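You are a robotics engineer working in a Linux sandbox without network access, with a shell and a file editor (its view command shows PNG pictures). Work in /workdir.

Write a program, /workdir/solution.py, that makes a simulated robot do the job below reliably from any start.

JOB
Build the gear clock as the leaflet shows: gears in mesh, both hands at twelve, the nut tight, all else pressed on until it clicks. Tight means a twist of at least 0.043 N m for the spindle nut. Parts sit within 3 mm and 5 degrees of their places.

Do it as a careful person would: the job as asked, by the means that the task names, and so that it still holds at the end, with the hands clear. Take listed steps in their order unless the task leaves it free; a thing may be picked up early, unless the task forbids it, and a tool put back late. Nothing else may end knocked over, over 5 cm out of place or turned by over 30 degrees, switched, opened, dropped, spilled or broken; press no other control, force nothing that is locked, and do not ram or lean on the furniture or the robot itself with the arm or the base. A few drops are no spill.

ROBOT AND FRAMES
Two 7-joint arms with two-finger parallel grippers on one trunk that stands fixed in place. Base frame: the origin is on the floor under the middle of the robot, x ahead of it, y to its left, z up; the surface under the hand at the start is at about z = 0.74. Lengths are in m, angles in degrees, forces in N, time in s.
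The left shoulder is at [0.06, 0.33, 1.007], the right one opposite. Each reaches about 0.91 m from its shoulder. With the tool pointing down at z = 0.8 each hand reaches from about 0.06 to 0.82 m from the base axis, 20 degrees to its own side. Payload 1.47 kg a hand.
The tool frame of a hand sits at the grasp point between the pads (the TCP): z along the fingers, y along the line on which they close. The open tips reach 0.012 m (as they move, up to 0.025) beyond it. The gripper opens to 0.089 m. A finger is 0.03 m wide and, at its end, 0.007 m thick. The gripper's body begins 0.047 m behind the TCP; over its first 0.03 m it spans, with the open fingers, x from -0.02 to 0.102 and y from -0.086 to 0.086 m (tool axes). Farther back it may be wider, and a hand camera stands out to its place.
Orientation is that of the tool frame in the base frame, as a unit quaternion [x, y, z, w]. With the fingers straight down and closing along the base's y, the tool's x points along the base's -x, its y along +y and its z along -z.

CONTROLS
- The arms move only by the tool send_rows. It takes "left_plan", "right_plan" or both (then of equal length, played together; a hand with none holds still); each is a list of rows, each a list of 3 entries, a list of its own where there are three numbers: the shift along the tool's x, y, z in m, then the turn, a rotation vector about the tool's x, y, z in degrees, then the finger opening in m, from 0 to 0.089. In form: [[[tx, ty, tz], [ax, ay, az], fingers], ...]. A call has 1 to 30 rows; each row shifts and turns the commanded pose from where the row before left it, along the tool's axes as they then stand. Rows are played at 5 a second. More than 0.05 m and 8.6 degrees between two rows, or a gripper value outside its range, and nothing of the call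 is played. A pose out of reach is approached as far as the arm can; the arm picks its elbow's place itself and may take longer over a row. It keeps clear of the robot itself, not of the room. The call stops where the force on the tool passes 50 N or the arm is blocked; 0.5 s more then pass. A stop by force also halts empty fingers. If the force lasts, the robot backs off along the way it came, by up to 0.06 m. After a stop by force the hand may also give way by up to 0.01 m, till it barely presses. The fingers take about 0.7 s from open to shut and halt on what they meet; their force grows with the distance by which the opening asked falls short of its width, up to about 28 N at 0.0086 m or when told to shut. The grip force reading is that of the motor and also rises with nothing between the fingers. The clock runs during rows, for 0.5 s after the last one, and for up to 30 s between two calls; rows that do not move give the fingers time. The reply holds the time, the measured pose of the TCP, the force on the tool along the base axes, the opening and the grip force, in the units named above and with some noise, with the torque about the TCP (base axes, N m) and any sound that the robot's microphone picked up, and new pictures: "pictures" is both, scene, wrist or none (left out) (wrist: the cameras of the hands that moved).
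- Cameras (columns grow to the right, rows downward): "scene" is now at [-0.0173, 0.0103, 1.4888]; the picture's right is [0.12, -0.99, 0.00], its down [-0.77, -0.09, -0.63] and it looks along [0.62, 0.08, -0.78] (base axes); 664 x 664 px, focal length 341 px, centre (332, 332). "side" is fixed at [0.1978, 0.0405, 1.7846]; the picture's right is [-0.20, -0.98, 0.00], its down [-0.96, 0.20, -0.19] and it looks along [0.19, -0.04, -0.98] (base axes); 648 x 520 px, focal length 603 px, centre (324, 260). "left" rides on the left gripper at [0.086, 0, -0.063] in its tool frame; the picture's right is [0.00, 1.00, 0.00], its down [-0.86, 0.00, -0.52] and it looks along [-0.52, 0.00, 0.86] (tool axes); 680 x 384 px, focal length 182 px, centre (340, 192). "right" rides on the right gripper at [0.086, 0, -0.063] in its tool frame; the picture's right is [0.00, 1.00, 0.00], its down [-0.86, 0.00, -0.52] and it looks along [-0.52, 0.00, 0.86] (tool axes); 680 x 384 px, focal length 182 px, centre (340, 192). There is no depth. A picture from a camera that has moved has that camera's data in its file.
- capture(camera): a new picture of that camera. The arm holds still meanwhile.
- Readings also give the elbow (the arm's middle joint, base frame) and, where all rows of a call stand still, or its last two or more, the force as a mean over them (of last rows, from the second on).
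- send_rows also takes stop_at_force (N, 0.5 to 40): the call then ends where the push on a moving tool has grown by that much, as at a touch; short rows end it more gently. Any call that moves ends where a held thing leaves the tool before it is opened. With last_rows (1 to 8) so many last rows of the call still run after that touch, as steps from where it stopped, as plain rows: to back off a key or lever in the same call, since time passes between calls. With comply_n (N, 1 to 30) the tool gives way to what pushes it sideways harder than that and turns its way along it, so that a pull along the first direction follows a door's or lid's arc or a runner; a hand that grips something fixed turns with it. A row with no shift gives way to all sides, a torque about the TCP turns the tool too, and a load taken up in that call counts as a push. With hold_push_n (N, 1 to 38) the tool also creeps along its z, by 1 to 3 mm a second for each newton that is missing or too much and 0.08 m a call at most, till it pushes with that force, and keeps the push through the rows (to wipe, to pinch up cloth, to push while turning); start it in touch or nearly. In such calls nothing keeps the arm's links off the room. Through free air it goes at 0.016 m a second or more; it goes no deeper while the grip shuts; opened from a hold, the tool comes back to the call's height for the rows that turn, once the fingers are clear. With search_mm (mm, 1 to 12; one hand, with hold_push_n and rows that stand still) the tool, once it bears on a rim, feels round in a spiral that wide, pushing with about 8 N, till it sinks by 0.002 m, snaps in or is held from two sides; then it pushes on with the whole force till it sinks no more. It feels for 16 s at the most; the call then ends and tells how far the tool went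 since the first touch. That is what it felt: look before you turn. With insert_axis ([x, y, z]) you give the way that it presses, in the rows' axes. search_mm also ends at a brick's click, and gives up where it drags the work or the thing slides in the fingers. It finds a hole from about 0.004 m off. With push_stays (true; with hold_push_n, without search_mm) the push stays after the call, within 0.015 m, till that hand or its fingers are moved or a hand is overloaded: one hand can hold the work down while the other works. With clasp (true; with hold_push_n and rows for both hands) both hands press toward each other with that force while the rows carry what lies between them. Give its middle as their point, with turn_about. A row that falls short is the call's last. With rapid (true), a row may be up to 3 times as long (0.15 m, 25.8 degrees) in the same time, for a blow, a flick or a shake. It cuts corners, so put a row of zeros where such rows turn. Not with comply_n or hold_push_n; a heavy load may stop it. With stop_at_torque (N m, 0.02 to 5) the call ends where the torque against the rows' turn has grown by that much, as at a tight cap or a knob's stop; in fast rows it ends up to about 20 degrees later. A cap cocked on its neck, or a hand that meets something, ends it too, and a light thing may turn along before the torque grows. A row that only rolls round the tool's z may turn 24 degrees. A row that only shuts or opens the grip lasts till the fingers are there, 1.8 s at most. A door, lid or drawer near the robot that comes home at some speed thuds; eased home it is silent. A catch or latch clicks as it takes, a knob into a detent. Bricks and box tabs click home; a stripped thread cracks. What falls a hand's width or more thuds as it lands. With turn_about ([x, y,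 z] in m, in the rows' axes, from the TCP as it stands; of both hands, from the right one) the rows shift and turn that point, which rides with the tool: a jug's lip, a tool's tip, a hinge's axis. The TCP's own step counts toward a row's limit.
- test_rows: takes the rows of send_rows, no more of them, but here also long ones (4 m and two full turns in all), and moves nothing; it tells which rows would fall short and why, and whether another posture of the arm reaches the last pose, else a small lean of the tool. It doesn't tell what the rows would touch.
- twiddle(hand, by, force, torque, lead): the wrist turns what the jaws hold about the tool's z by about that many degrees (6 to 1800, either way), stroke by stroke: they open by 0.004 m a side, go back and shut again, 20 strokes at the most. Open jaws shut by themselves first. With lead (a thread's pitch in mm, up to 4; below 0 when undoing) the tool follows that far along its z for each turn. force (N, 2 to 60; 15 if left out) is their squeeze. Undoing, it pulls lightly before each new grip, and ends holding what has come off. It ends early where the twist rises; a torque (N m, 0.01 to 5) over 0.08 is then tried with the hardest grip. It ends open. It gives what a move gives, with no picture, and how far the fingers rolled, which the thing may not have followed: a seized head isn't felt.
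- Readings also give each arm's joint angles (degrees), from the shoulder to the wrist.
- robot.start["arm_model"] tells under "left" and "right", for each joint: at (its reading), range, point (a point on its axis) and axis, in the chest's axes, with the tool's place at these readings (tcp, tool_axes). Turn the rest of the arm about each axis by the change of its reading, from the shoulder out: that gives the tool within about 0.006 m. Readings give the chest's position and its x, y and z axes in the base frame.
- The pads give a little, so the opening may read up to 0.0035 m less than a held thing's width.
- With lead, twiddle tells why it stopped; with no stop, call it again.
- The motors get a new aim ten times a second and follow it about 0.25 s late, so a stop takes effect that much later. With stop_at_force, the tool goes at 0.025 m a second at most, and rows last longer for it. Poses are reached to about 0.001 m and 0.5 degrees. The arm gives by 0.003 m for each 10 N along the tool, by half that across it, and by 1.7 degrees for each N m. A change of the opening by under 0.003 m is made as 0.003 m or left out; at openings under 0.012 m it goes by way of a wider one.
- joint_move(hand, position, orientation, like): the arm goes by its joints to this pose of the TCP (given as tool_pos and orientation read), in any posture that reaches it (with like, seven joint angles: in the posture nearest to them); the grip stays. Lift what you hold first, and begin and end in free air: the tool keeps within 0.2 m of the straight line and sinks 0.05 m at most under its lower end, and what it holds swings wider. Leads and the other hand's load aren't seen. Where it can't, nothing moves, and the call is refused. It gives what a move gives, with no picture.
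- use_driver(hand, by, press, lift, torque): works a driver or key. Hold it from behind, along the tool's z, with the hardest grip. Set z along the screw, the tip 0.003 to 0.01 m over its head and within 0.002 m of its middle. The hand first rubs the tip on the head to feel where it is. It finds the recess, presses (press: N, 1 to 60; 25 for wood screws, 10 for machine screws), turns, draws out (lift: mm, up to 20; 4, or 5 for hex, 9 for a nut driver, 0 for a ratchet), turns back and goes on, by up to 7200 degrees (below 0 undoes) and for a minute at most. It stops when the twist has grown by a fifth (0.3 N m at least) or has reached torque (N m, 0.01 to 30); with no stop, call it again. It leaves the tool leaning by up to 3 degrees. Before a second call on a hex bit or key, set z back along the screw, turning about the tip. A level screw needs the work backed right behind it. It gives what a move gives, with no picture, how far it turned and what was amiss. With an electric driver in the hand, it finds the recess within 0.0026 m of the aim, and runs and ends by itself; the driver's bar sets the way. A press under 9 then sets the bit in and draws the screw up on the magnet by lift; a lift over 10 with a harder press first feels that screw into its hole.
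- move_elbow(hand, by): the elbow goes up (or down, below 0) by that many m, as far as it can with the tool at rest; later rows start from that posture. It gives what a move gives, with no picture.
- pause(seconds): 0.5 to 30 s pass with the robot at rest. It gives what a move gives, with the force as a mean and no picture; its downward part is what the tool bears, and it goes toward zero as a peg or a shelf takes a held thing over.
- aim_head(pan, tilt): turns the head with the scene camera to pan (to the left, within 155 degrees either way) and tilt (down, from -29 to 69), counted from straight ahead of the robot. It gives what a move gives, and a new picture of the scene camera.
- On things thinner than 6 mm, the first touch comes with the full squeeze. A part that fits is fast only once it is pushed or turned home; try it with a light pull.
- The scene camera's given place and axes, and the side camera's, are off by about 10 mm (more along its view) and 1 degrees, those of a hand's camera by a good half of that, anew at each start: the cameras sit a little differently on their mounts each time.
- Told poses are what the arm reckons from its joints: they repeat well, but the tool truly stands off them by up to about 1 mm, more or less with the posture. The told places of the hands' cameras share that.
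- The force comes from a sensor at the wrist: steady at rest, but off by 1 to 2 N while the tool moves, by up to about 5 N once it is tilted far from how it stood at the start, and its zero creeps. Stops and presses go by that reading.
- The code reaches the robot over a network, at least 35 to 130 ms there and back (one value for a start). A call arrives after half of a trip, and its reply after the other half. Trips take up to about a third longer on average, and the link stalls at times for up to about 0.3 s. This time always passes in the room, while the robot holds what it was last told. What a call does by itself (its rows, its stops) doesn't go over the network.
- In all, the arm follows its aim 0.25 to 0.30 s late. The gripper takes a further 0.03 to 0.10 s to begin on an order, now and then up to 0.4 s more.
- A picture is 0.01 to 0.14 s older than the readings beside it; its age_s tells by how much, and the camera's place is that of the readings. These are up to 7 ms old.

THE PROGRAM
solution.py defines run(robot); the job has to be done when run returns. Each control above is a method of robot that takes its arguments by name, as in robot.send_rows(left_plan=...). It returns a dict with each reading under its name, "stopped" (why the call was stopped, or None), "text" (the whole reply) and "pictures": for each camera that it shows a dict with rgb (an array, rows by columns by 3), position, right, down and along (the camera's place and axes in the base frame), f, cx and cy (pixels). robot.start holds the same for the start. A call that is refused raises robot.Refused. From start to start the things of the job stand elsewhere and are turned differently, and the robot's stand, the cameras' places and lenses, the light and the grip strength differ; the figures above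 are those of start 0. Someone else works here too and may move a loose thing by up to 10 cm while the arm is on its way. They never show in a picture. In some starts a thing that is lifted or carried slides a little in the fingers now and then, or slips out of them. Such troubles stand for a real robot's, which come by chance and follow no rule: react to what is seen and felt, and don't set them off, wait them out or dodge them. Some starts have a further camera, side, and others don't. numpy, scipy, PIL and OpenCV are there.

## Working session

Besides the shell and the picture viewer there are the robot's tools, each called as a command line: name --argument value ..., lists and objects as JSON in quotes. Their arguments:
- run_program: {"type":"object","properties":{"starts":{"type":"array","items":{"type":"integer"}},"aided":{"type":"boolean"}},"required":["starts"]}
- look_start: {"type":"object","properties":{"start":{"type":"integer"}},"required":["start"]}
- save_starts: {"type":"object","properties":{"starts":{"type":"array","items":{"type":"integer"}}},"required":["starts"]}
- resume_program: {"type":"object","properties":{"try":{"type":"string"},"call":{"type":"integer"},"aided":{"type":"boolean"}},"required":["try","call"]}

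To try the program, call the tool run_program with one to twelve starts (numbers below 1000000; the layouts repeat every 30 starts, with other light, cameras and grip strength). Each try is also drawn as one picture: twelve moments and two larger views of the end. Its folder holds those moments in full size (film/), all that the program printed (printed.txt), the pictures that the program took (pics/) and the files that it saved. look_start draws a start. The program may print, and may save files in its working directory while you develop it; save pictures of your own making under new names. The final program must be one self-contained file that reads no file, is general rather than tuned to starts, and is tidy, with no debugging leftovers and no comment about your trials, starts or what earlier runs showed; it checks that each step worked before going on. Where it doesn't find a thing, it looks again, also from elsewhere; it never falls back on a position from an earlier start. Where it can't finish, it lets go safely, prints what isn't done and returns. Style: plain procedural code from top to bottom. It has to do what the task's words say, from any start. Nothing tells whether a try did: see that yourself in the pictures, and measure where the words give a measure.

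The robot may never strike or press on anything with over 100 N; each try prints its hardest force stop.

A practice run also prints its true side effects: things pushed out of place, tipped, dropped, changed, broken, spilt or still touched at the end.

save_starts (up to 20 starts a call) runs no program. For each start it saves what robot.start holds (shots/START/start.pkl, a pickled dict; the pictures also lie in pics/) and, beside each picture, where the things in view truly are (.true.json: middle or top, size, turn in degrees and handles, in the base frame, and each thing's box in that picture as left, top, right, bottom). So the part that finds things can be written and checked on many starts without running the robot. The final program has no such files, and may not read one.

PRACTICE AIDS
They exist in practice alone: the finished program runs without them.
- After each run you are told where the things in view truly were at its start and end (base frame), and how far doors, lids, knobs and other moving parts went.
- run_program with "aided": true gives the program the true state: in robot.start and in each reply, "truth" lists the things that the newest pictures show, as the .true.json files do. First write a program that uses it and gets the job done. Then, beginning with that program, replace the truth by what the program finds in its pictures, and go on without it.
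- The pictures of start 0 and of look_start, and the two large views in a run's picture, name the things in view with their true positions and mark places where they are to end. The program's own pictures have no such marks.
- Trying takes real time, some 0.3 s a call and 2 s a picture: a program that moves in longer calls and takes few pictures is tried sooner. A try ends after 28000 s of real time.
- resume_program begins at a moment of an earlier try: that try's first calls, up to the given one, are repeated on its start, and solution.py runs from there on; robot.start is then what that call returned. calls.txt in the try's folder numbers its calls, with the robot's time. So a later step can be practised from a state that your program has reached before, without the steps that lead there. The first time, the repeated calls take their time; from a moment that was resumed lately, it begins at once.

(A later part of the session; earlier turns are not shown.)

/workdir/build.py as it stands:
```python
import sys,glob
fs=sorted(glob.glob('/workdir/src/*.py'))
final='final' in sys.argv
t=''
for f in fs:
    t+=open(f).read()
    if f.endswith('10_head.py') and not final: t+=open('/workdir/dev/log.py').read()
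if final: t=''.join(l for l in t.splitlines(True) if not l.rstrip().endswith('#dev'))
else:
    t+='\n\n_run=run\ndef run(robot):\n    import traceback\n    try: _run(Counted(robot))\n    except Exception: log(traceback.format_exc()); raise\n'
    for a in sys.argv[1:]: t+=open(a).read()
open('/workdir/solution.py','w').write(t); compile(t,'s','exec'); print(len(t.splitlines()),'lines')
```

```bash
cd /workdir; cat src/70_fetch.py
```

```text
# Handling a part

FINGERS = np.array([[x, side * y, 0] for x in (-15, -8, 0, 8, 15) for y in (0, 4, 8) for side in (-1, 1)], float)
FINGER_SIDES = np.array([[0, side, 0] for side in (-1, 1) * 15])


def finger_prints(point, yaws, opening, shift=0.0):
    """Points under the open fingers, for each of the yaws, with a point so far from their middle."""
    prints = FINGERS + FINGER_SIDES * opening / 2 - [shift, 0, 0]
    return placed(prints, np.c_[np.tile(point[:3], (len(yaws), 1)), yaws])


def turn_missing(job, step, yaw):
    """How far a part at this yaw has to turn: a hand to twelve, a gear into mesh with the gear before it."""
    if step.part.period == 360:
        return wrapped(job.plaque[3] + 90 - yaw)
    mate = step.mate
    if mate is None:
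        return 0 * yaw
    way = bearing(step.spot - mate.spot)
    meshed = way + 180 + ((way - mate.yaw) / mate.part.period + 0.5) * step.part.period
    return wrapped(job.plaque[3] + meshed - yaw, step.part.period)


def off_flats(part, turn):
    """By how much the fingers miss the flats of a hand's eight-sided hub when it is turned so far against them."""
    return wrapped(turn - 22.5, 45) * (part.period == 360)


def tips_over(sight, yaw, shift):
    """Tells if a fallen part that is gripped in this way comes nearer to upright when the hand leans over."""
    return (shift == EDGE) & ((abs(wrapped(yaw - sight.pose[3])) < 20) | (sight.part.period == 0))


def choose_grip(job, arm, step, sight, shunned):
    """A yaw, and a shift toward the fingers' edge, at which they have room and can do what the part needs next."""
    part, pose, grips = sight.part, sight.pose, []
    yaws = yaw_choices(arm, pose)
    posts = np.array([np.r_[seat_of(job, other)[:2], other.part.width / 2 if other.done else 3] for other in job.steps])
    for shift in (0, EDGE, -EDGE) if part.lean or sight.slope.any() else (0,):
        prints = finger_prints(pose + [0, 0, 3, 0], yaws, part.width + 12, shift)
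        room = (apart(prints[:, :, None], posts) - posts[:, 2]).min((1, 2))
        cost = busy(sight.view, prints).mean(1) + 0.1 * np.clip(3 - room, 0, 8) + 0.002 * abs(yaws - easy_yaw(arm, pose))
        cost += (ground_at(job.plaque, prints) > pose[2] + 5).any(1)
        cost -= 4 * np.sign(shift) * spin(yaws)[:, :2, 0] @ sight.slope
        for yaw in shunned:
            cost += np.exp(-((yaws - yaw) / 25) ** 2)
        if part.lean:
            cost += 0.02 * abs(wrapped(yaws - pose[3], 90)) * bool(part.period)
            cost += 0.05 * bool(shift) - 0.4 * tips_over(sight, yaws, shift)
        elif part.period == 360:
            later = yaws + turn_missing(job, step, pose[3])
            cost += 0.02 * abs(later[:, None] - yaw_choices(arm, seat_of(job, step))[4:-4]).min(1)
            cost += 0.1 * abs(off_flats(part, pose[3] - yaws))
        grips.append((cost.min(), yaws[cost.argmin()], shift))
    return min(grips)[1:]


def in_hand(arm, hold):
    """The poses that a part has for given holds, which are poses relative to the hand."""
    yaw = yaw_of(arm.axes)
    return np.concatenate([arm.at + hold[..., :3] @ spin(yaw).T, yaw + hold[..., 3:]], -1)


def fit_hold(view, arm, part):
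    """How the held part sits between the fingers in a picture. Only petals let it sit off their middle."""
    view = brightened(view)
    swing, sideways = part.period / 2 * (part.fit == "mesh"), 2 * part.petals
    changes = np.array([[x, y, 0, turn] for x in np.arange(-8, 8.1, 0.5) for y in np.arange(-sideways, sideways + 0.1, 0.5)
                        for turn in np.arange(-swing, swing + 1, 2)])
    scores = edge_scores(view, part.outline, in_hand(arm, arm.held + changes), 0.7)
    rough = arm.held + changes[np.argmax(scores - abs(changes) @ [0.02, 0.01, 0, 0.002])]
    hold, _ = fit_outline(lambda trial: [(view, in_hand(arm, trial))], part.outline, rough,
                          [1.5, 0.3 + sideways / 2, 0.01, 0.01 + swing / 4], [3, 2.5, 2, 1.5], swell=0.7)
    log("  held", hold, "change", hold - arm.held, "score", edge_scores(view, part.outline, in_hand(arm, hold)))  #dev
    return hold


def tool_for(arm, point, yaw):
    """Where the TCP is when the held part's foot is at a point."""
    return point[:3] - spin(yaw) @ arm.held[:3]


def holds(arm, part):
    return abs(arm.gap - part.width) < (0.45 * part.width if part.lean else 3)


def release(job, arm):
    set_fingers(arm, arm.gap + 7)
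    arm.held = None
    rise(job, arm)


def grasp(job, arm, sight, yaw, shift, leeway):
    """Feels for the ground beside a part, grips the part and lifts it, even if the fingers end on something that is
    higher by up to a leeway. Returns how much higher that was, or None if the part isn't held."""
    part, pose, aside = sight.part, sight.pose, -shift * spin(yaw)[:, 0]
    arm.opening = part.width + 12
    if not travel(job, arm, pose[:3] + aside, yaw):
        return None
    touched = (lower(arm, pose[2] + 25 + TIP, 4, 4)
               or lower(arm, job.plaque[2] - TABLE_DEPTH + part.ledge + TIP - 5, 3, 1.5))
    felt = tips_level(arm)
    higher = felt - part.ledge - pose[2]
    log("  felt", higher, "yaw", yaw, "shift", shift)  #dev
    if not touched or higher > leeway:
        rise(job, arm)
        return None
    ground = pose[2] + higher * (higher < 3)
    middle = at_level(sight.view, pose[:3] + part.height / 2 * UP, ground + part.height / 2)
    arm.source = with_height(middle, ground)
    go(arm, with_height(middle + aside, max(ground + part.tips, felt + 1) + TIP))
    set_fingers(arm, 0)
    yaw = yaw_of(arm.axes)
    along, _, below = spin(-yaw) @ (arm.source - arm.at)
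    arm.held = np.array([along, GRIP_SHIFT, below, pose[3] - yaw - off_flats(part, pose[3] - yaw)])
    log("  grip", arm.gap, arm.held, arm.source)  #dev
    if not holds(arm, part):
        release(job, arm)
        return None
    rise(job, arm)
    return higher


def put_down(job, arm, spot, yaw):
    """Sets the held part down at a free spot, with the hand as near to a yaw as it gets."""
    log("PUT DOWN", spot, yaw)  #dev
    yaws = yaw_choices(arm, spot)
    yaw = yaws[abs(wrapped(yaws - yaw)).argmin()]
    goal = tool_for(arm, spot, yaw)
    travel(job, arm, goal, yaw)
    if not lower(arm, goal[2] + 10, 4, 3):
        lower(arm, goal[2] - 10, 3)
    release(job, arm)


def lean_yaw(job, arm):
    """The yaw at which the hand leans over sideways to its forearm, away from the leaflet."""
    way = on_plaque(job.plaque, DIAL)[:2] - arm.shoulder
    return arm.side * np.clip(arm.side * bearing(way) + 125, 75, 110)


def rest_spot(job, arm):
    """A free point of the dial on an arm's side."""
    spots = [on_plaque(job.plaque, DIAL + 40 * spin(angle)[:2, 0], DIAL_HEIGHT) for angle in (45, 135, 225, 315)]
    return max(spots, key=lambda spot: spot @ spin(115 * arm.side)[:, 0])


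def tip_over(job, arm, part, spot):
    """Leans the hand over a spot, so that the part at the edge of its fingers comes down on its next face."""
    yaw = lean_yaw(job, arm)
    axes = facing(yaw) @ turned([0, part.lean, 0])
    middle = DOWN @ (arm.held[:3] + part.height / 2 * UP)
    travel(job, arm, spot - axes @ middle, yaw)
    glide(arm, arm.aim, axes, turn_step=5, rest=2)
    log("TIP OVER", spot, yaw, arm.at - arm.aim, turn_of(axes.T @ arm.axes), arm.joints, arm.elbow)  #dev
    if not lower(arm, spot[2] + 45, 4, 3):
        lower(arm, spot[2] + 15, 3)
    log("   down at", arm.at - spot, arm.gap)  #dev
    release(job, arm)
    go(arm, arm.aim, yaw)


def take_to_dial(job, arm, sight, yaw, shift):
    """Leaves a fallen or badly gripped part on the dial: tipped toward upright, or else turned so that it can be."""
    spot = rest_spot(job, arm)
    if tips_over(sight, yaw, shift):
        tip_over(job, arm, sight.part, spot)
    elif sight.part.lean:
        put_down(job, arm, spot, yaw_choices(arm, spot).mean() - arm.held[3])
    else:
        put_down(job, arm, spot, yaw)
    return spot


def hand_over(job, arm, step, sight):
    """Leaves the held part where the other arm reaches it."""
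    spot = free_spot(sight.view, arm.source, step.part,
                     lambda grid: np.all([reaches(job, one, grid, REACH - 15) for one in job.arms], 0))
    spot = rest_spot(job, arm) if spot is None else spot
    put_down(job, arm, spot, yaw_of(arm.axes))
    return spot
```

```bash
cd /workdir; cat src/80_fit.py; cat dev/log.py
```

```text
# Fitting a part

def seat_yaw(job, arm, step, cost=0):
    """A yaw over a seat at which the fingers clear the axles and a further cost, given per yaw, is low."""
    seat = seat_of(job, step)
    yaws = yaw_choices(arm, seat)
    axles = np.array([on_plaque(job.plaque, axle) for axle in AXLES if apart(axle, step.spot) > 1])
    room = apart(finger_prints(seat, yaws, step.part.width + 7)[:, :, None], axles).min((1, 2))
    return yaws[np.argmin(cost + 0.02 * abs(yaws - easy_yaw(arm, seat)) + np.clip(15 - room, 0, None))]


def carry_over_pin(job, arm, step):
    """Carries the held part to just over its pin, turned as it has to sit. Tells if it is still held."""
    yaws = yaw_choices(arm, seat_of(job, step))
    cramped = np.minimum(np.arange(len(yaws)), np.arange(len(yaws))[::-1]) < 4
    yaw = seat_yaw(job, arm, step, abs(turn_missing(job, step, yaws + arm.held[3])) + 6 * cramped)
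    goal = tool_for(arm, seat_of(job, step, step.pin + 4), yaw)
    if travel(job, arm, goal, yaw) and holds(arm, step.part):
        lower(arm, goal[2], 4, 3)
        play(arm, [(STILL, STILL)])
    return holds(arm, step.part) and apart(arm.at, goal) < 4


def line_up(job, arm, step):
    """Measures the held part against the plaque in one picture and turns it right.

    Returns the TCP's place with the part on the pin's top, or None if the part or the plaque is lost.
    """
    refound = False
    for _ in range(4):
        pose = in_hand(arm, arm.held)
        far = apart(pose, seat_of(job, step)) > 6 or pose[2] > job.plaque[2] + step.pin + 15
        if far and not carry_over_pin(job, arm, step):
            return None
        view = look(arm)
        if not track_plaque(job, view) and not refound:
            refound = refind_plaque(job, arm)
            if not refound:
                return None
            continue
        arm.held = fit_hold(view, arm, step.part)
        pose = in_hand(arm, arm.held)
        if apart(pose, seat_of(job, step)) <= 6:
            yaws = yaw_choices(arm, pose)
            yaw = np.clip(yaw_of(arm.axes) + turn_missing(job, step, pose[3]), yaws.min() - 6, yaws.max() + 6)
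            go(arm, tool_for(arm, seat_of(job, step, step.pin + 2), yaw), yaw)
            return tool_for(arm, seat_of(job, step, step.pin), yaw_of(arm.axes))
    return None


def gauge_slide(arm, part, top):
    """Rests the rim of a part that has slid in the fingers on its pin, to learn how far it has slid along them."""
    centre_on(arm, top + part.width / 4 * arm.axes[:, 1])
    lower(arm, top[2] - 8, 3.5)
    arm.held += (top[2] - arm.at[2]) * np.array([-1, 0, 1, 0])
    log("  GAUGE", top[2] - arm.at[2])  #dev
    glide(arm, arm.aim + 6 * UP, step=2)


def put_on_pin(job, arm, step):
    """Lowers the held part onto its pin, trying beside the aim while it lands on the pin's top. Tells if it went on."""
    arm.clicked = False
    for radius in (0.7, 1.0, 1.4, 1.8):
        along, depths = arm.held[0], []
        top = line_up(job, arm, step)
        if top is not None and abs(arm.held[0] - along) > 1.5:
            gauge_slide(arm, step.part, top)
            top = line_up(job, arm, step)
        if top is None:
            return False
        for shift in [STILL] + [radius * spin(yaw_of(arm.axes) + angle)[:, 0] for angle in (180, 0, 120, 240, 60, 300)]:
            centre_on(arm, top + shift)
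            bottom, zero = top[2] - step.pin + step.home - 2, arm.force[2]
            lower(arm, bottom, 3.5)
            sunk = top[2] - arm.at[2]
            log("  sunk", sunk, "foot", step.pin - sunk, "xy err", (spin(-yaw_of(arm.axes)) @ (arm.at - top))[:2])  #dev
            if not holds(arm, step.part):
                return False
            on_pin = sunk > (1.2 if step.part.fit == "screw" else 3)
            if not on_pin:
                glide(arm, arm.aim + 4 * UP, step=2, rest=3)
                on_pin = zero - arm.force[2] > 2.2
                log("  pull", zero - arm.force[2])  #dev
            elif step.part.fit != "screw" and step.pin - sunk > step.home + 2.5:
                lower(arm, bottom, 7)
                log("  pushed on: foot", step.pin - top[2] + arm.at[2])  #dev
            if on_pin:
                release(job, arm)
                return True
            depths.append(sunk)
            if min(depths) < -1.5 or min(depths) > 1.2 and len(depths) > 2:
                arm.held += min(depths) * np.array([-1, 0, 1, 0])
                break
    return False


def look_at_seat(job, arm, step, turn=0):
    """A picture from over a seat that also updates the plaque's pose, or None."""
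    arm.opening = 60
    for refound in (False, True):
        seat = seat_of(job, step)
        yaws = yaw_choices(arm, seat)
        travel(job, arm, seat, np.clip(seat_yaw(job, arm, step) + turn * arm.side, yaws.min(), yaws.max()))
        view = look(arm)
        if track_plaque(job, view) or refound:
            return view
        if not refind_plaque(job, arm):
            break
    return None


def touch_top(job, arm, step):
    """Touches a part's top with the fingertips, either side of a pin that stands out. Returns its foot's height."""
    arm.opening = 0 if step.pin < step.home + step.part.height else step.part.width / 2 + 2.6
    top = seat_of(job, step, step.home + step.part.height + TIP)
    travel(job, arm, top, seat_yaw(job, arm, step))
    if not lower(arm, max(top[2] + 8, job.plaque[2] + step.pin + TIP + 3), 3, 3):
        centre_on(arm, top)
        lower(arm, top[2] - 6, 3)
    log("  touch: foot", tips_level(arm) - job.plaque[2] - step.part.height, "gap", arm.gap, arm.clicked)  #dev
    return tips_level(arm) - job.plaque[2] - step.part.height


def gear_turn(job, arm, step):
    """The turn that a gear on its axle lacks to mesh, or None if it isn't there."""
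    part = step.part
    for turn in (0, 35, 70):
        view = look_at_seat(job, arm, step, turn)
        if view is None:
            break
        view = brightened(view)
        poses = np.array([np.r_[seat_of(job, step, height), yaw] for height in np.arange(-1, 12, 1.5) + step.home
                          for yaw in np.arange(0, part.period, 3)])
        pose = poses[edge_scores(view, part.outline, poses, 0.7).argmax()]
        pose, score = fit_part(view, part, pose, 0, 0)
        log("  seen", score, pose[:3] - seat_of(job, step), "lacks", turn_missing(job, step, pose[3]))  #dev
        if score > 0.27:
            step.yaw = pose[3] - job.plaque[3]
            return turn_missing(job, step, pose[3])
    return None


def hand_turn(job, arm, step):
    """The turn that a hand on the spindle lacks to point at twelve, or None if it isn't seen."""
    blade, best, lacking = step.part.blade, 0.35, None
    for turn in (0, 35, 70):
        view = look_at_seat(job, arm, step, turn)
        if view is None:
            break
        poses = np.array([np.r_[seat_of(job, step, step.home), yaw] for yaw in range(0, 360, 2)])
        pose = poses[edge_scores(view, blade, poses, 0.7).argmax()]
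        pose, _ = fit_outline(lambda trial: [(view, trial)], blade, pose, [0.4, 0.4, 0.01, 5], [1.5, 1.2, 1.2], swell=0.5)
        score = edge_scores(view, blade, pose)
        log("  blade", step.name, score, "lacks", turn_missing(job, step, pose[3]))  #dev
        if score > best:
            best, lacking = score, turn_missing(job, step, pose[3])
        if best > 0.58:
            break
    return lacking


def turn_on_pin(job, arm, step, foot, turn):
    """Grips a part on its pin, turns it and lets it down. A hand goes beyond its aim first, which frees its catch."""
    log("TURN on pin", turn)  #dev
    yaws = yaw_choices(arm, seat_of(job, step))
    askew = off_flats(step.part, job.plaque[3] + 90 - turn - yaws)
    turn = np.clip(turn, -np.ptp(yaws) / 2, np.ptp(yaws) / 2)
    yaw = seat_yaw(job, arm, step, abs((yaws + turn)[:, None] - yaws).min(1) + 3 * abs(askew))
    goal = seat_of(job, step, foot + step.part.tips + TIP)
    arm.opening = step.part.width + 8
    travel(job, arm, goal, yaw)
    lower(arm, goal[2], 4, 2)
    centre_on(arm, goal)
    set_fingers(arm, 0)
    if step.part.fit == "click":
        glide(arm, arm.aim, facing(yaw + turn + 7 * np.sign(turn)), turn_step=4)
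    glide(arm, arm.aim, facing(yaw + turn), turn_step=4)
    lower(arm, arm.aim[2] - foot + step.home - 2, 3.5)
    release(job, arm)


def mesh(job, arm, step):
    """Checks by sight and touch that a gear is down on its axle, and turns it into mesh if it rides on its mate."""
    for wiggle in (0, 4, -4, 8, -8, 0):
        turn = gear_turn(job, arm, step)
        if turn is None:
            return False
        foot = touch_top(job, arm, step)
        if abs(foot - step.home) < 1.4:
            return True
        turn_on_pin(job, arm, step, max(foot, step.home), turn + wiggle)
    return False


def is_on_pin(job, arm, step):
    return look_at_seat(job, arm, step) is not None and touch_top(job, arm, step) > step.home - 3.5


def click_on(job, arm, step):
    """Presses on a part until it clicks, giving way to the side so that the push stays straight."""
    for _ in range(3):
        if not is_on_pin(job, arm, step):
            return False
        if arm.clicked:
            return True
        play(arm, [(STILL, STILL)] * 2)
        start, zero = arm.aim, arm.force
        for _ in range(30):
            load = arm.force - zero
            if arm.clicked or load[2] > 38 or not glide(arm, arm.aim + np.r_[0.3 * load[:2], -1.5]):
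                break
        log("  pressed", load, "foot", tips_level(arm) - job.plaque[2] - step.part.height, arm.clicked)  #dev
        glide(arm, start, step=5)
        if arm.clicked:
            return True
    return False


def set_to_twelve(job, arm, step):
    """Turns a hand on the spindle until it is seen to point at twelve, and clicks it home again where that frees it."""
    for tolerance in (2, 2, 2.5, 2.5, 3, 3, 3.5, 4):
        turn = hand_turn(job, arm, step)
        if turn is None or abs(turn) < tolerance:
            return turn is not None
        turn_on_pin(job, arm, step, step.home, turn)
        if not click_on(job, arm, step):
            break
    return False


def twist_home(arm, last_yaw, zero):
    """Turns the held nut on in small steps while its twist rises. Returns the twist that it bore over three steps."""
    twists = [0, 0, 0]
    while len(twists) < 18 and yaw_of(arm.aim_axes) > last_yaw and min(twists[-3:]) < 0.07:
        glide(arm, arm.aim, facing(yaw_of(arm.aim_axes) - 2.5), rest=2)
        twists.append(arm.twist - zero)
        if len(twists) > 11 and max(twists[-3:]) < 0.02:
            break
    log("   twists", np.array(twists[3:]), arm.gap)  #dev
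    return min(twists[-3:])


def tighten(job, arm, step):
    """Screws the nut down stroke by stroke. Tells if it is down and tight."""
    resisted = 0
    for stroke in range(50):
        arm.opening = step.part.width + 9
        if stroke % 5 == 0 or arm.aim[2] > job.plaque[2] + TRAVEL - 5:
            if look_at_seat(job, arm, step) is None:
                return False
            arm.opening = step.part.width + 9
            travel(job, arm, seat_of(job, step), yaw_choices(arm, seat_of(job, step)).max())
            lower(arm, job.plaque[2] + step.home + 3.5 + TIP, 4, 2)
        grip = seat_of(job, step, step.home + 3.5 + TIP)
        yaws = yaw_choices(arm, grip)
        glide(arm, grip, facing(yaws.max()), turn_step=8.5, rest=2)
        centre_on(arm, grip)
        zero = arm.twist
        set_fingers(arm, 0)
        log("  stroke", stroke, "gap", arm.gap, "zero", zero, arm.twist, (arm.at - grip))  #dev
        if not holds(arm, step.part):
            release(job, arm)
            return False
        if resisted and twist_home(arm, yaws.min(), zero) > max(0.05, 0.075 - 0.006 * resisted):
            release(job, arm)
            if touch_top(job, arm, step) < step.home + 2.2:
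                return True
            rise(job, arm)
            continue
        free = glide(arm, arm.aim, facing(yaws.min()), turn_step=7, stop_at_torque=0.04)
        resisted = 0 if free else resisted + 1
        if resisted: log("   resists", arm.twist - zero, yaw_of(arm.axes))  #dev
        set_fingers(arm, step.part.width + 9)
    return False


def fasten(job, arm, step):
    """Finishes a part that has been put on its pin. Tells if it is there and fast."""
    if step.part.fit == "mesh":
        return mesh(job, arm, step)
    if step.part.fit == "screw":
        return is_on_pin(job, arm, step) and tighten(job, arm, step)
    return click_on(job, arm, step)


def bring_within_reach(job):
    """Draws the plaque nearer by an axle or the bare spindle while a seat that is still to fill lies too far off."""
    for _ in range(3):
        waiting = [step for step in job.steps if not step.done]
        seat = max((seat_of(job, step) for step in waiting), key=lambda point: stretch(handiest(job, point), point))
        excess = stretch(handiest(job, seat), seat) - REACH
        if excess < 5:
            return
        posts = [step for step in job.steps if step.name == "cap" or step.name == "hour hand" and not step.done]
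        post = min(posts, key=lambda step: (min(stretch(arm, seat_of(job, step)) for arm in job.arms) > REACH + 10,
                                            apart(seat_of(job, step), seat)))
        arm = use(job, handiest(job, seat_of(job, post)))
        if look_at_seat(job, arm, post) is None:
            return
        grip = seat_of(job, post, 16 + TIP)
        arm.opening = 26
        log("DRAW plaque", post.spot, excess)  #dev
        if travel(job, arm, grip, seat_yaw(job, arm, post)) and not lower(arm, grip[2], 4, 2):
            set_fingers(arm, 0)
            glide(arm, arm.aim - [min(45, 1.3 * excess + 15), 0, 0], step=4, stop_at_force=25)
            log("  drawn", arm.gap, arm.force, arm.stopped)  #dev
        release(job, arm)
        refind_plaque(job, arm)


def do_step(job, step):
    """Fetches a part and fits it, beginning anew when it is missed, lost or has to be set down."""
    shunned, duds, left_at, lost_at = [], [], None, None
    for _ in range(24):
        bring_within_reach(job)
        sight = find_part(job, step, left_at, lost_at, duds)
        if sight is None and not duds:
            return False
        if sight is None:
            duds = []
            continue
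        arm, seat = job.arm, seat_of(job, step)
        arm.lost_at = None
        yaw, shift = choose_grip(job, arm, step, sight, shunned[-2:])
        higher = grasp(job, arm, sight, yaw, shift, 3 + 4 * min(len(shunned), 3))
        shunned = shunned + [yaw] if higher is None else []
        if higher is None:
            log("GRASP failed")  #dev
            left_at = sight.pose if len(shunned) > 1 or step.name in job.upset else None
            if len(shunned) > 5:
                shunned, duds = [], duds + [sight.pose]
        elif sight.part.lean or sight.slope.any() or higher > 3:
            left_at = take_to_dial(job, arm, sight, yaw, shift)
        elif not can_fit(job, arm, seat):
            left_at = hand_over(job, arm, step, sight)
        elif put_on_pin(job, arm, step):
            if fasten(job, arm, step):
                return step.part.period != 360 or set_to_twelve(job, arm, step)
            log("FASTEN failed")  #dev
            left_at, arm.lost_at = None, seat
        elif holds(arm, step.part):
            left_at = arm.source
            put_down(job, arm, left_at, yaw)
        else:
            log("LOST", arm.gap, arm.lost_at)  #dev
            left_at, arm.lost_at = None, arm.at if arm.lost_at is None else arm.lost_at
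            release(job, arm)
        lost_at = arm.lost_at
        if lost_at is not None or sight.part.lean:
            job.upset.add(step.name)
    return False


def make_job(robot):
    return SimpleNamespace(robot=robot, arms=[make_arm(robot, "left", 1), make_arm(robot, "right", -1)], arm=None,
                           plaque=np.array([500.0, 0, 759, 0]), steps=leaflet_steps(), viewpoints=list(VIEWPOINTS),
                           upset=set())


def build(job):
    for step in job.steps:
        if step.done: continue  #dev
        log("=====", step.name, "call", CALLS[0])  #dev
        step.done = do_step(job, step)
        if not step.done:
            break
        if step is job.steps[-1]: [hand_turn(job, job.arm, s) for s in job.steps[12:14] if stretch(job.arm, seat_of(job, s)) < 700]  #dev


def run(robot):
    job = make_job(robot)
    try:
        if get_ready(job):
            build(job)
    except robot.Refused as refusal:
        print("The robot refused a move:", refusal)
    if job.arm is not None:
        if job.arm.held is not None:
            put_down(job, job.arm, job.arm.source, yaw_of(job.arm.axes))
        park(job, job.arm)
    missing = [step.name for step in job.steps if not step.done]
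    print("Not done: " + ", ".join(missing) if missing else "The clock is built.")


np.set_printoptions(suppress=True, linewidth=220, precision=2)
CALLS=[0]
def log(*a):
    with open('log.txt', 'a') as f: print(*[round(float(x), 2) if isinstance(x, (float, np.floating)) else x for x in a], file=f)
class Counted:
    def __init__(s,r): s.r=r; s.start=r.start; s.Refused=r.Refused
    def __getattr__(s,n):
        def f(**k):
            CALLS[0]+=1
            r=getattr(s.r,n)(**k)
            if n=='capture': log('  [pic',CALLS[0],k['camera']+']')
            return r
        return f
```

```bash
cd /workdir; ls runs | tr '\n' ' '; echo; cat dev/steps.py; cat dev/step.sh; cat dev/brief.sh; cat dev/x_torto.py; nproc; free -g
```

```text
003_start0 004_start0 005_start0 006_start0 007_start0 008_start0 009_start0 010_start0 011_start11 011_start24 012_start0 013_start31 014_start32 015_start32 016_start32 017_start32 018_start31 018_start32 019_start32 020_start0 020_start1 020_start3 020_start4 021_start0 021_start10 021_start11 021_start3 021_start7 021_start8 022_start7 023_start0 024_start11 024_start13 024_start24 024_start3 024_start7 024_start8 025_start24 026_start24 027_start13 028_start11 028_start13 028_start16 028_start18 028_start24 028_start8 029_start11 030_start18 031_start11 032_start11 032_start12 032_start14 032_start15 032_start17 032_start19 032_start2 032_start5 032_start6 032_start9 033_start15 034_start20 034_start21 034_start22 034_start23 034_start25 035_start20 035_start21 035_start22 035_start23 035_start25 035_start26 036_start20 036_start22 036_start27 036_start28 036_start29 
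import sys,glob,re
for p in sys.argv[1:]:
  for d in sorted(glob.glob('/workdir/runs/'+p+'*')):
    t=open(d+'/log.txt').read(); out=[]
    for s in t.split('===== ')[1:]:
        h=s.split('\n')[0]; 
        if 'gear' in h and 'TEST' not in s: continue
        ev=''.join({'GRASP failed':'g','TIP OVER':'T','PUT DOWN':'P','REFIND':'R','FASTEN failed':'F','STEP failed':'XXX','LOST':'L','DRAW':'D','WARY':'.'}[m] for m in re.findall('GRASP failed|TIP OVER|PUT DOWN|REFIND|FASTEN failed|STEP failed|LOST|DRAW|WARY',s))
        ev=re.sub(r'\.{4,}','~',ev)
        out.append(h.replace(' call ','@').replace(' rose','').replace(' hand','')+':'+(ev if len(ev)<26 else ev[:18]+'…'+ev[-6:]))
    print(d.split('/')[-1],' '.join(out))
#!/bin/bash
# step.sh RUN CALL [N]: compact log of one step
awk -v c=$2 '/^=====/{on=($NF==c)} on' /workdir/runs/$1/log.txt | grep -v "^spot\|^  at\|  plaque\|spotted\|rejected\|elbow\|leaning" | sed -e 's/stopped in row.*asked.*/(stop)/' -e 's/; the commanded.*//' -e 's/  */ /g' | awk '/\[pic/{p=$2; next} /identify/{printf "%s ", p} {print}' | sed -e 's/\] \([-0-9.]* [0-9]*\) \[.*/] \1/' | cut -c1-110 | tr '\n' '|' | sed -e 's/|GRASP failed|/ X\n/g' -e 's/|\([0-9]*  identify\)/\n\1/g' | head -${3:-12} | cut -c1-${W:-230}
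#!/bin/bash
sed -n '/=====/,$p' /workdir/runs/$1/log.txt | grep -v "^spot\|\[pic\|^  at\|  plaque\|spotted\|^ *File\|rejected" | sed -e 's/stopped in row.*asked.*/(stop)/' | cut -c1-150
def body(job):
    rng=np.random.default_rng(int(job.plaque[0])+SEED); carry=globals()['carry_over_pin']; dropped=set()
    def clumsy(job,arm,step):
        key=id(step)
        if key in dropped or not WHICH(step): return carry(job,arm,step)
        dropped.add(key); goal=with_height(arm.aim+(seat_of(job,step)-arm.aim)*rng.uniform(.1,1),job.plaque[2]+TRAVEL)
        way=unit(goal-arm.aim); yaw=yaw_of(arm.aim_axes); go(arm,goal-20*way,easy_yaw(arm,goal)); yaw=yaw_of(arm.aim_axes)
        glide(arm,arm.aim,facing(yaw)@turned([0,rng.uniform(-TILT,TILT),0]))
        plan=[[(arm.aim_axes.T@way*.018).tolist(),[0,0,0],0 if i<1 else step.part.width/1000+.02] for i in range(4)]
        read(arm,arm.robot.send_rows(**{arm.name+'_plan':plan})); arm.aim,arm.aim_axes=arm.at,arm.axes
        log('TEST DROP',step.name,arm.at); arm.lost_at=arm.at; go(arm,arm.aim,yaw); set_fingers(arm,0)
        return False
    globals()['carry_over_pin']=clumsy
    for s in job.steps:
        log("=====", s.name, "call", CALLS[0]); s.done=do_step(job,s)
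        if not s.done: log("STEP failed")
SEED=0; TILT=15
WHICH=lambda step: step.part.fit!="mesh"
_build=build
def _b(job):
    global build
    build=_build; body(job)
build=_b
2
               total        used        free      shared  buff/cache   available
Mem:               3           0           3           0           0           3
Swap:              0           0           0
```

```bash
cd /workdir; python3 build.py; tail -12 solution.py
```

```text
1640 lines
        if job.arm.held is not None:
            put_down(job, job.arm, job.arm.source, yaw_of(job.arm.axes))
        park(job, job.arm)
    missing = [step.name for step in job.steps if not step.done]
    print("Not done: " + ", ".join(missing) if missing else "The clock is built.")


_run=run
def run(robot):
    import traceback
    try: _run(Counted(robot))
    except Exception: log(traceback.format_exc()); raise
```

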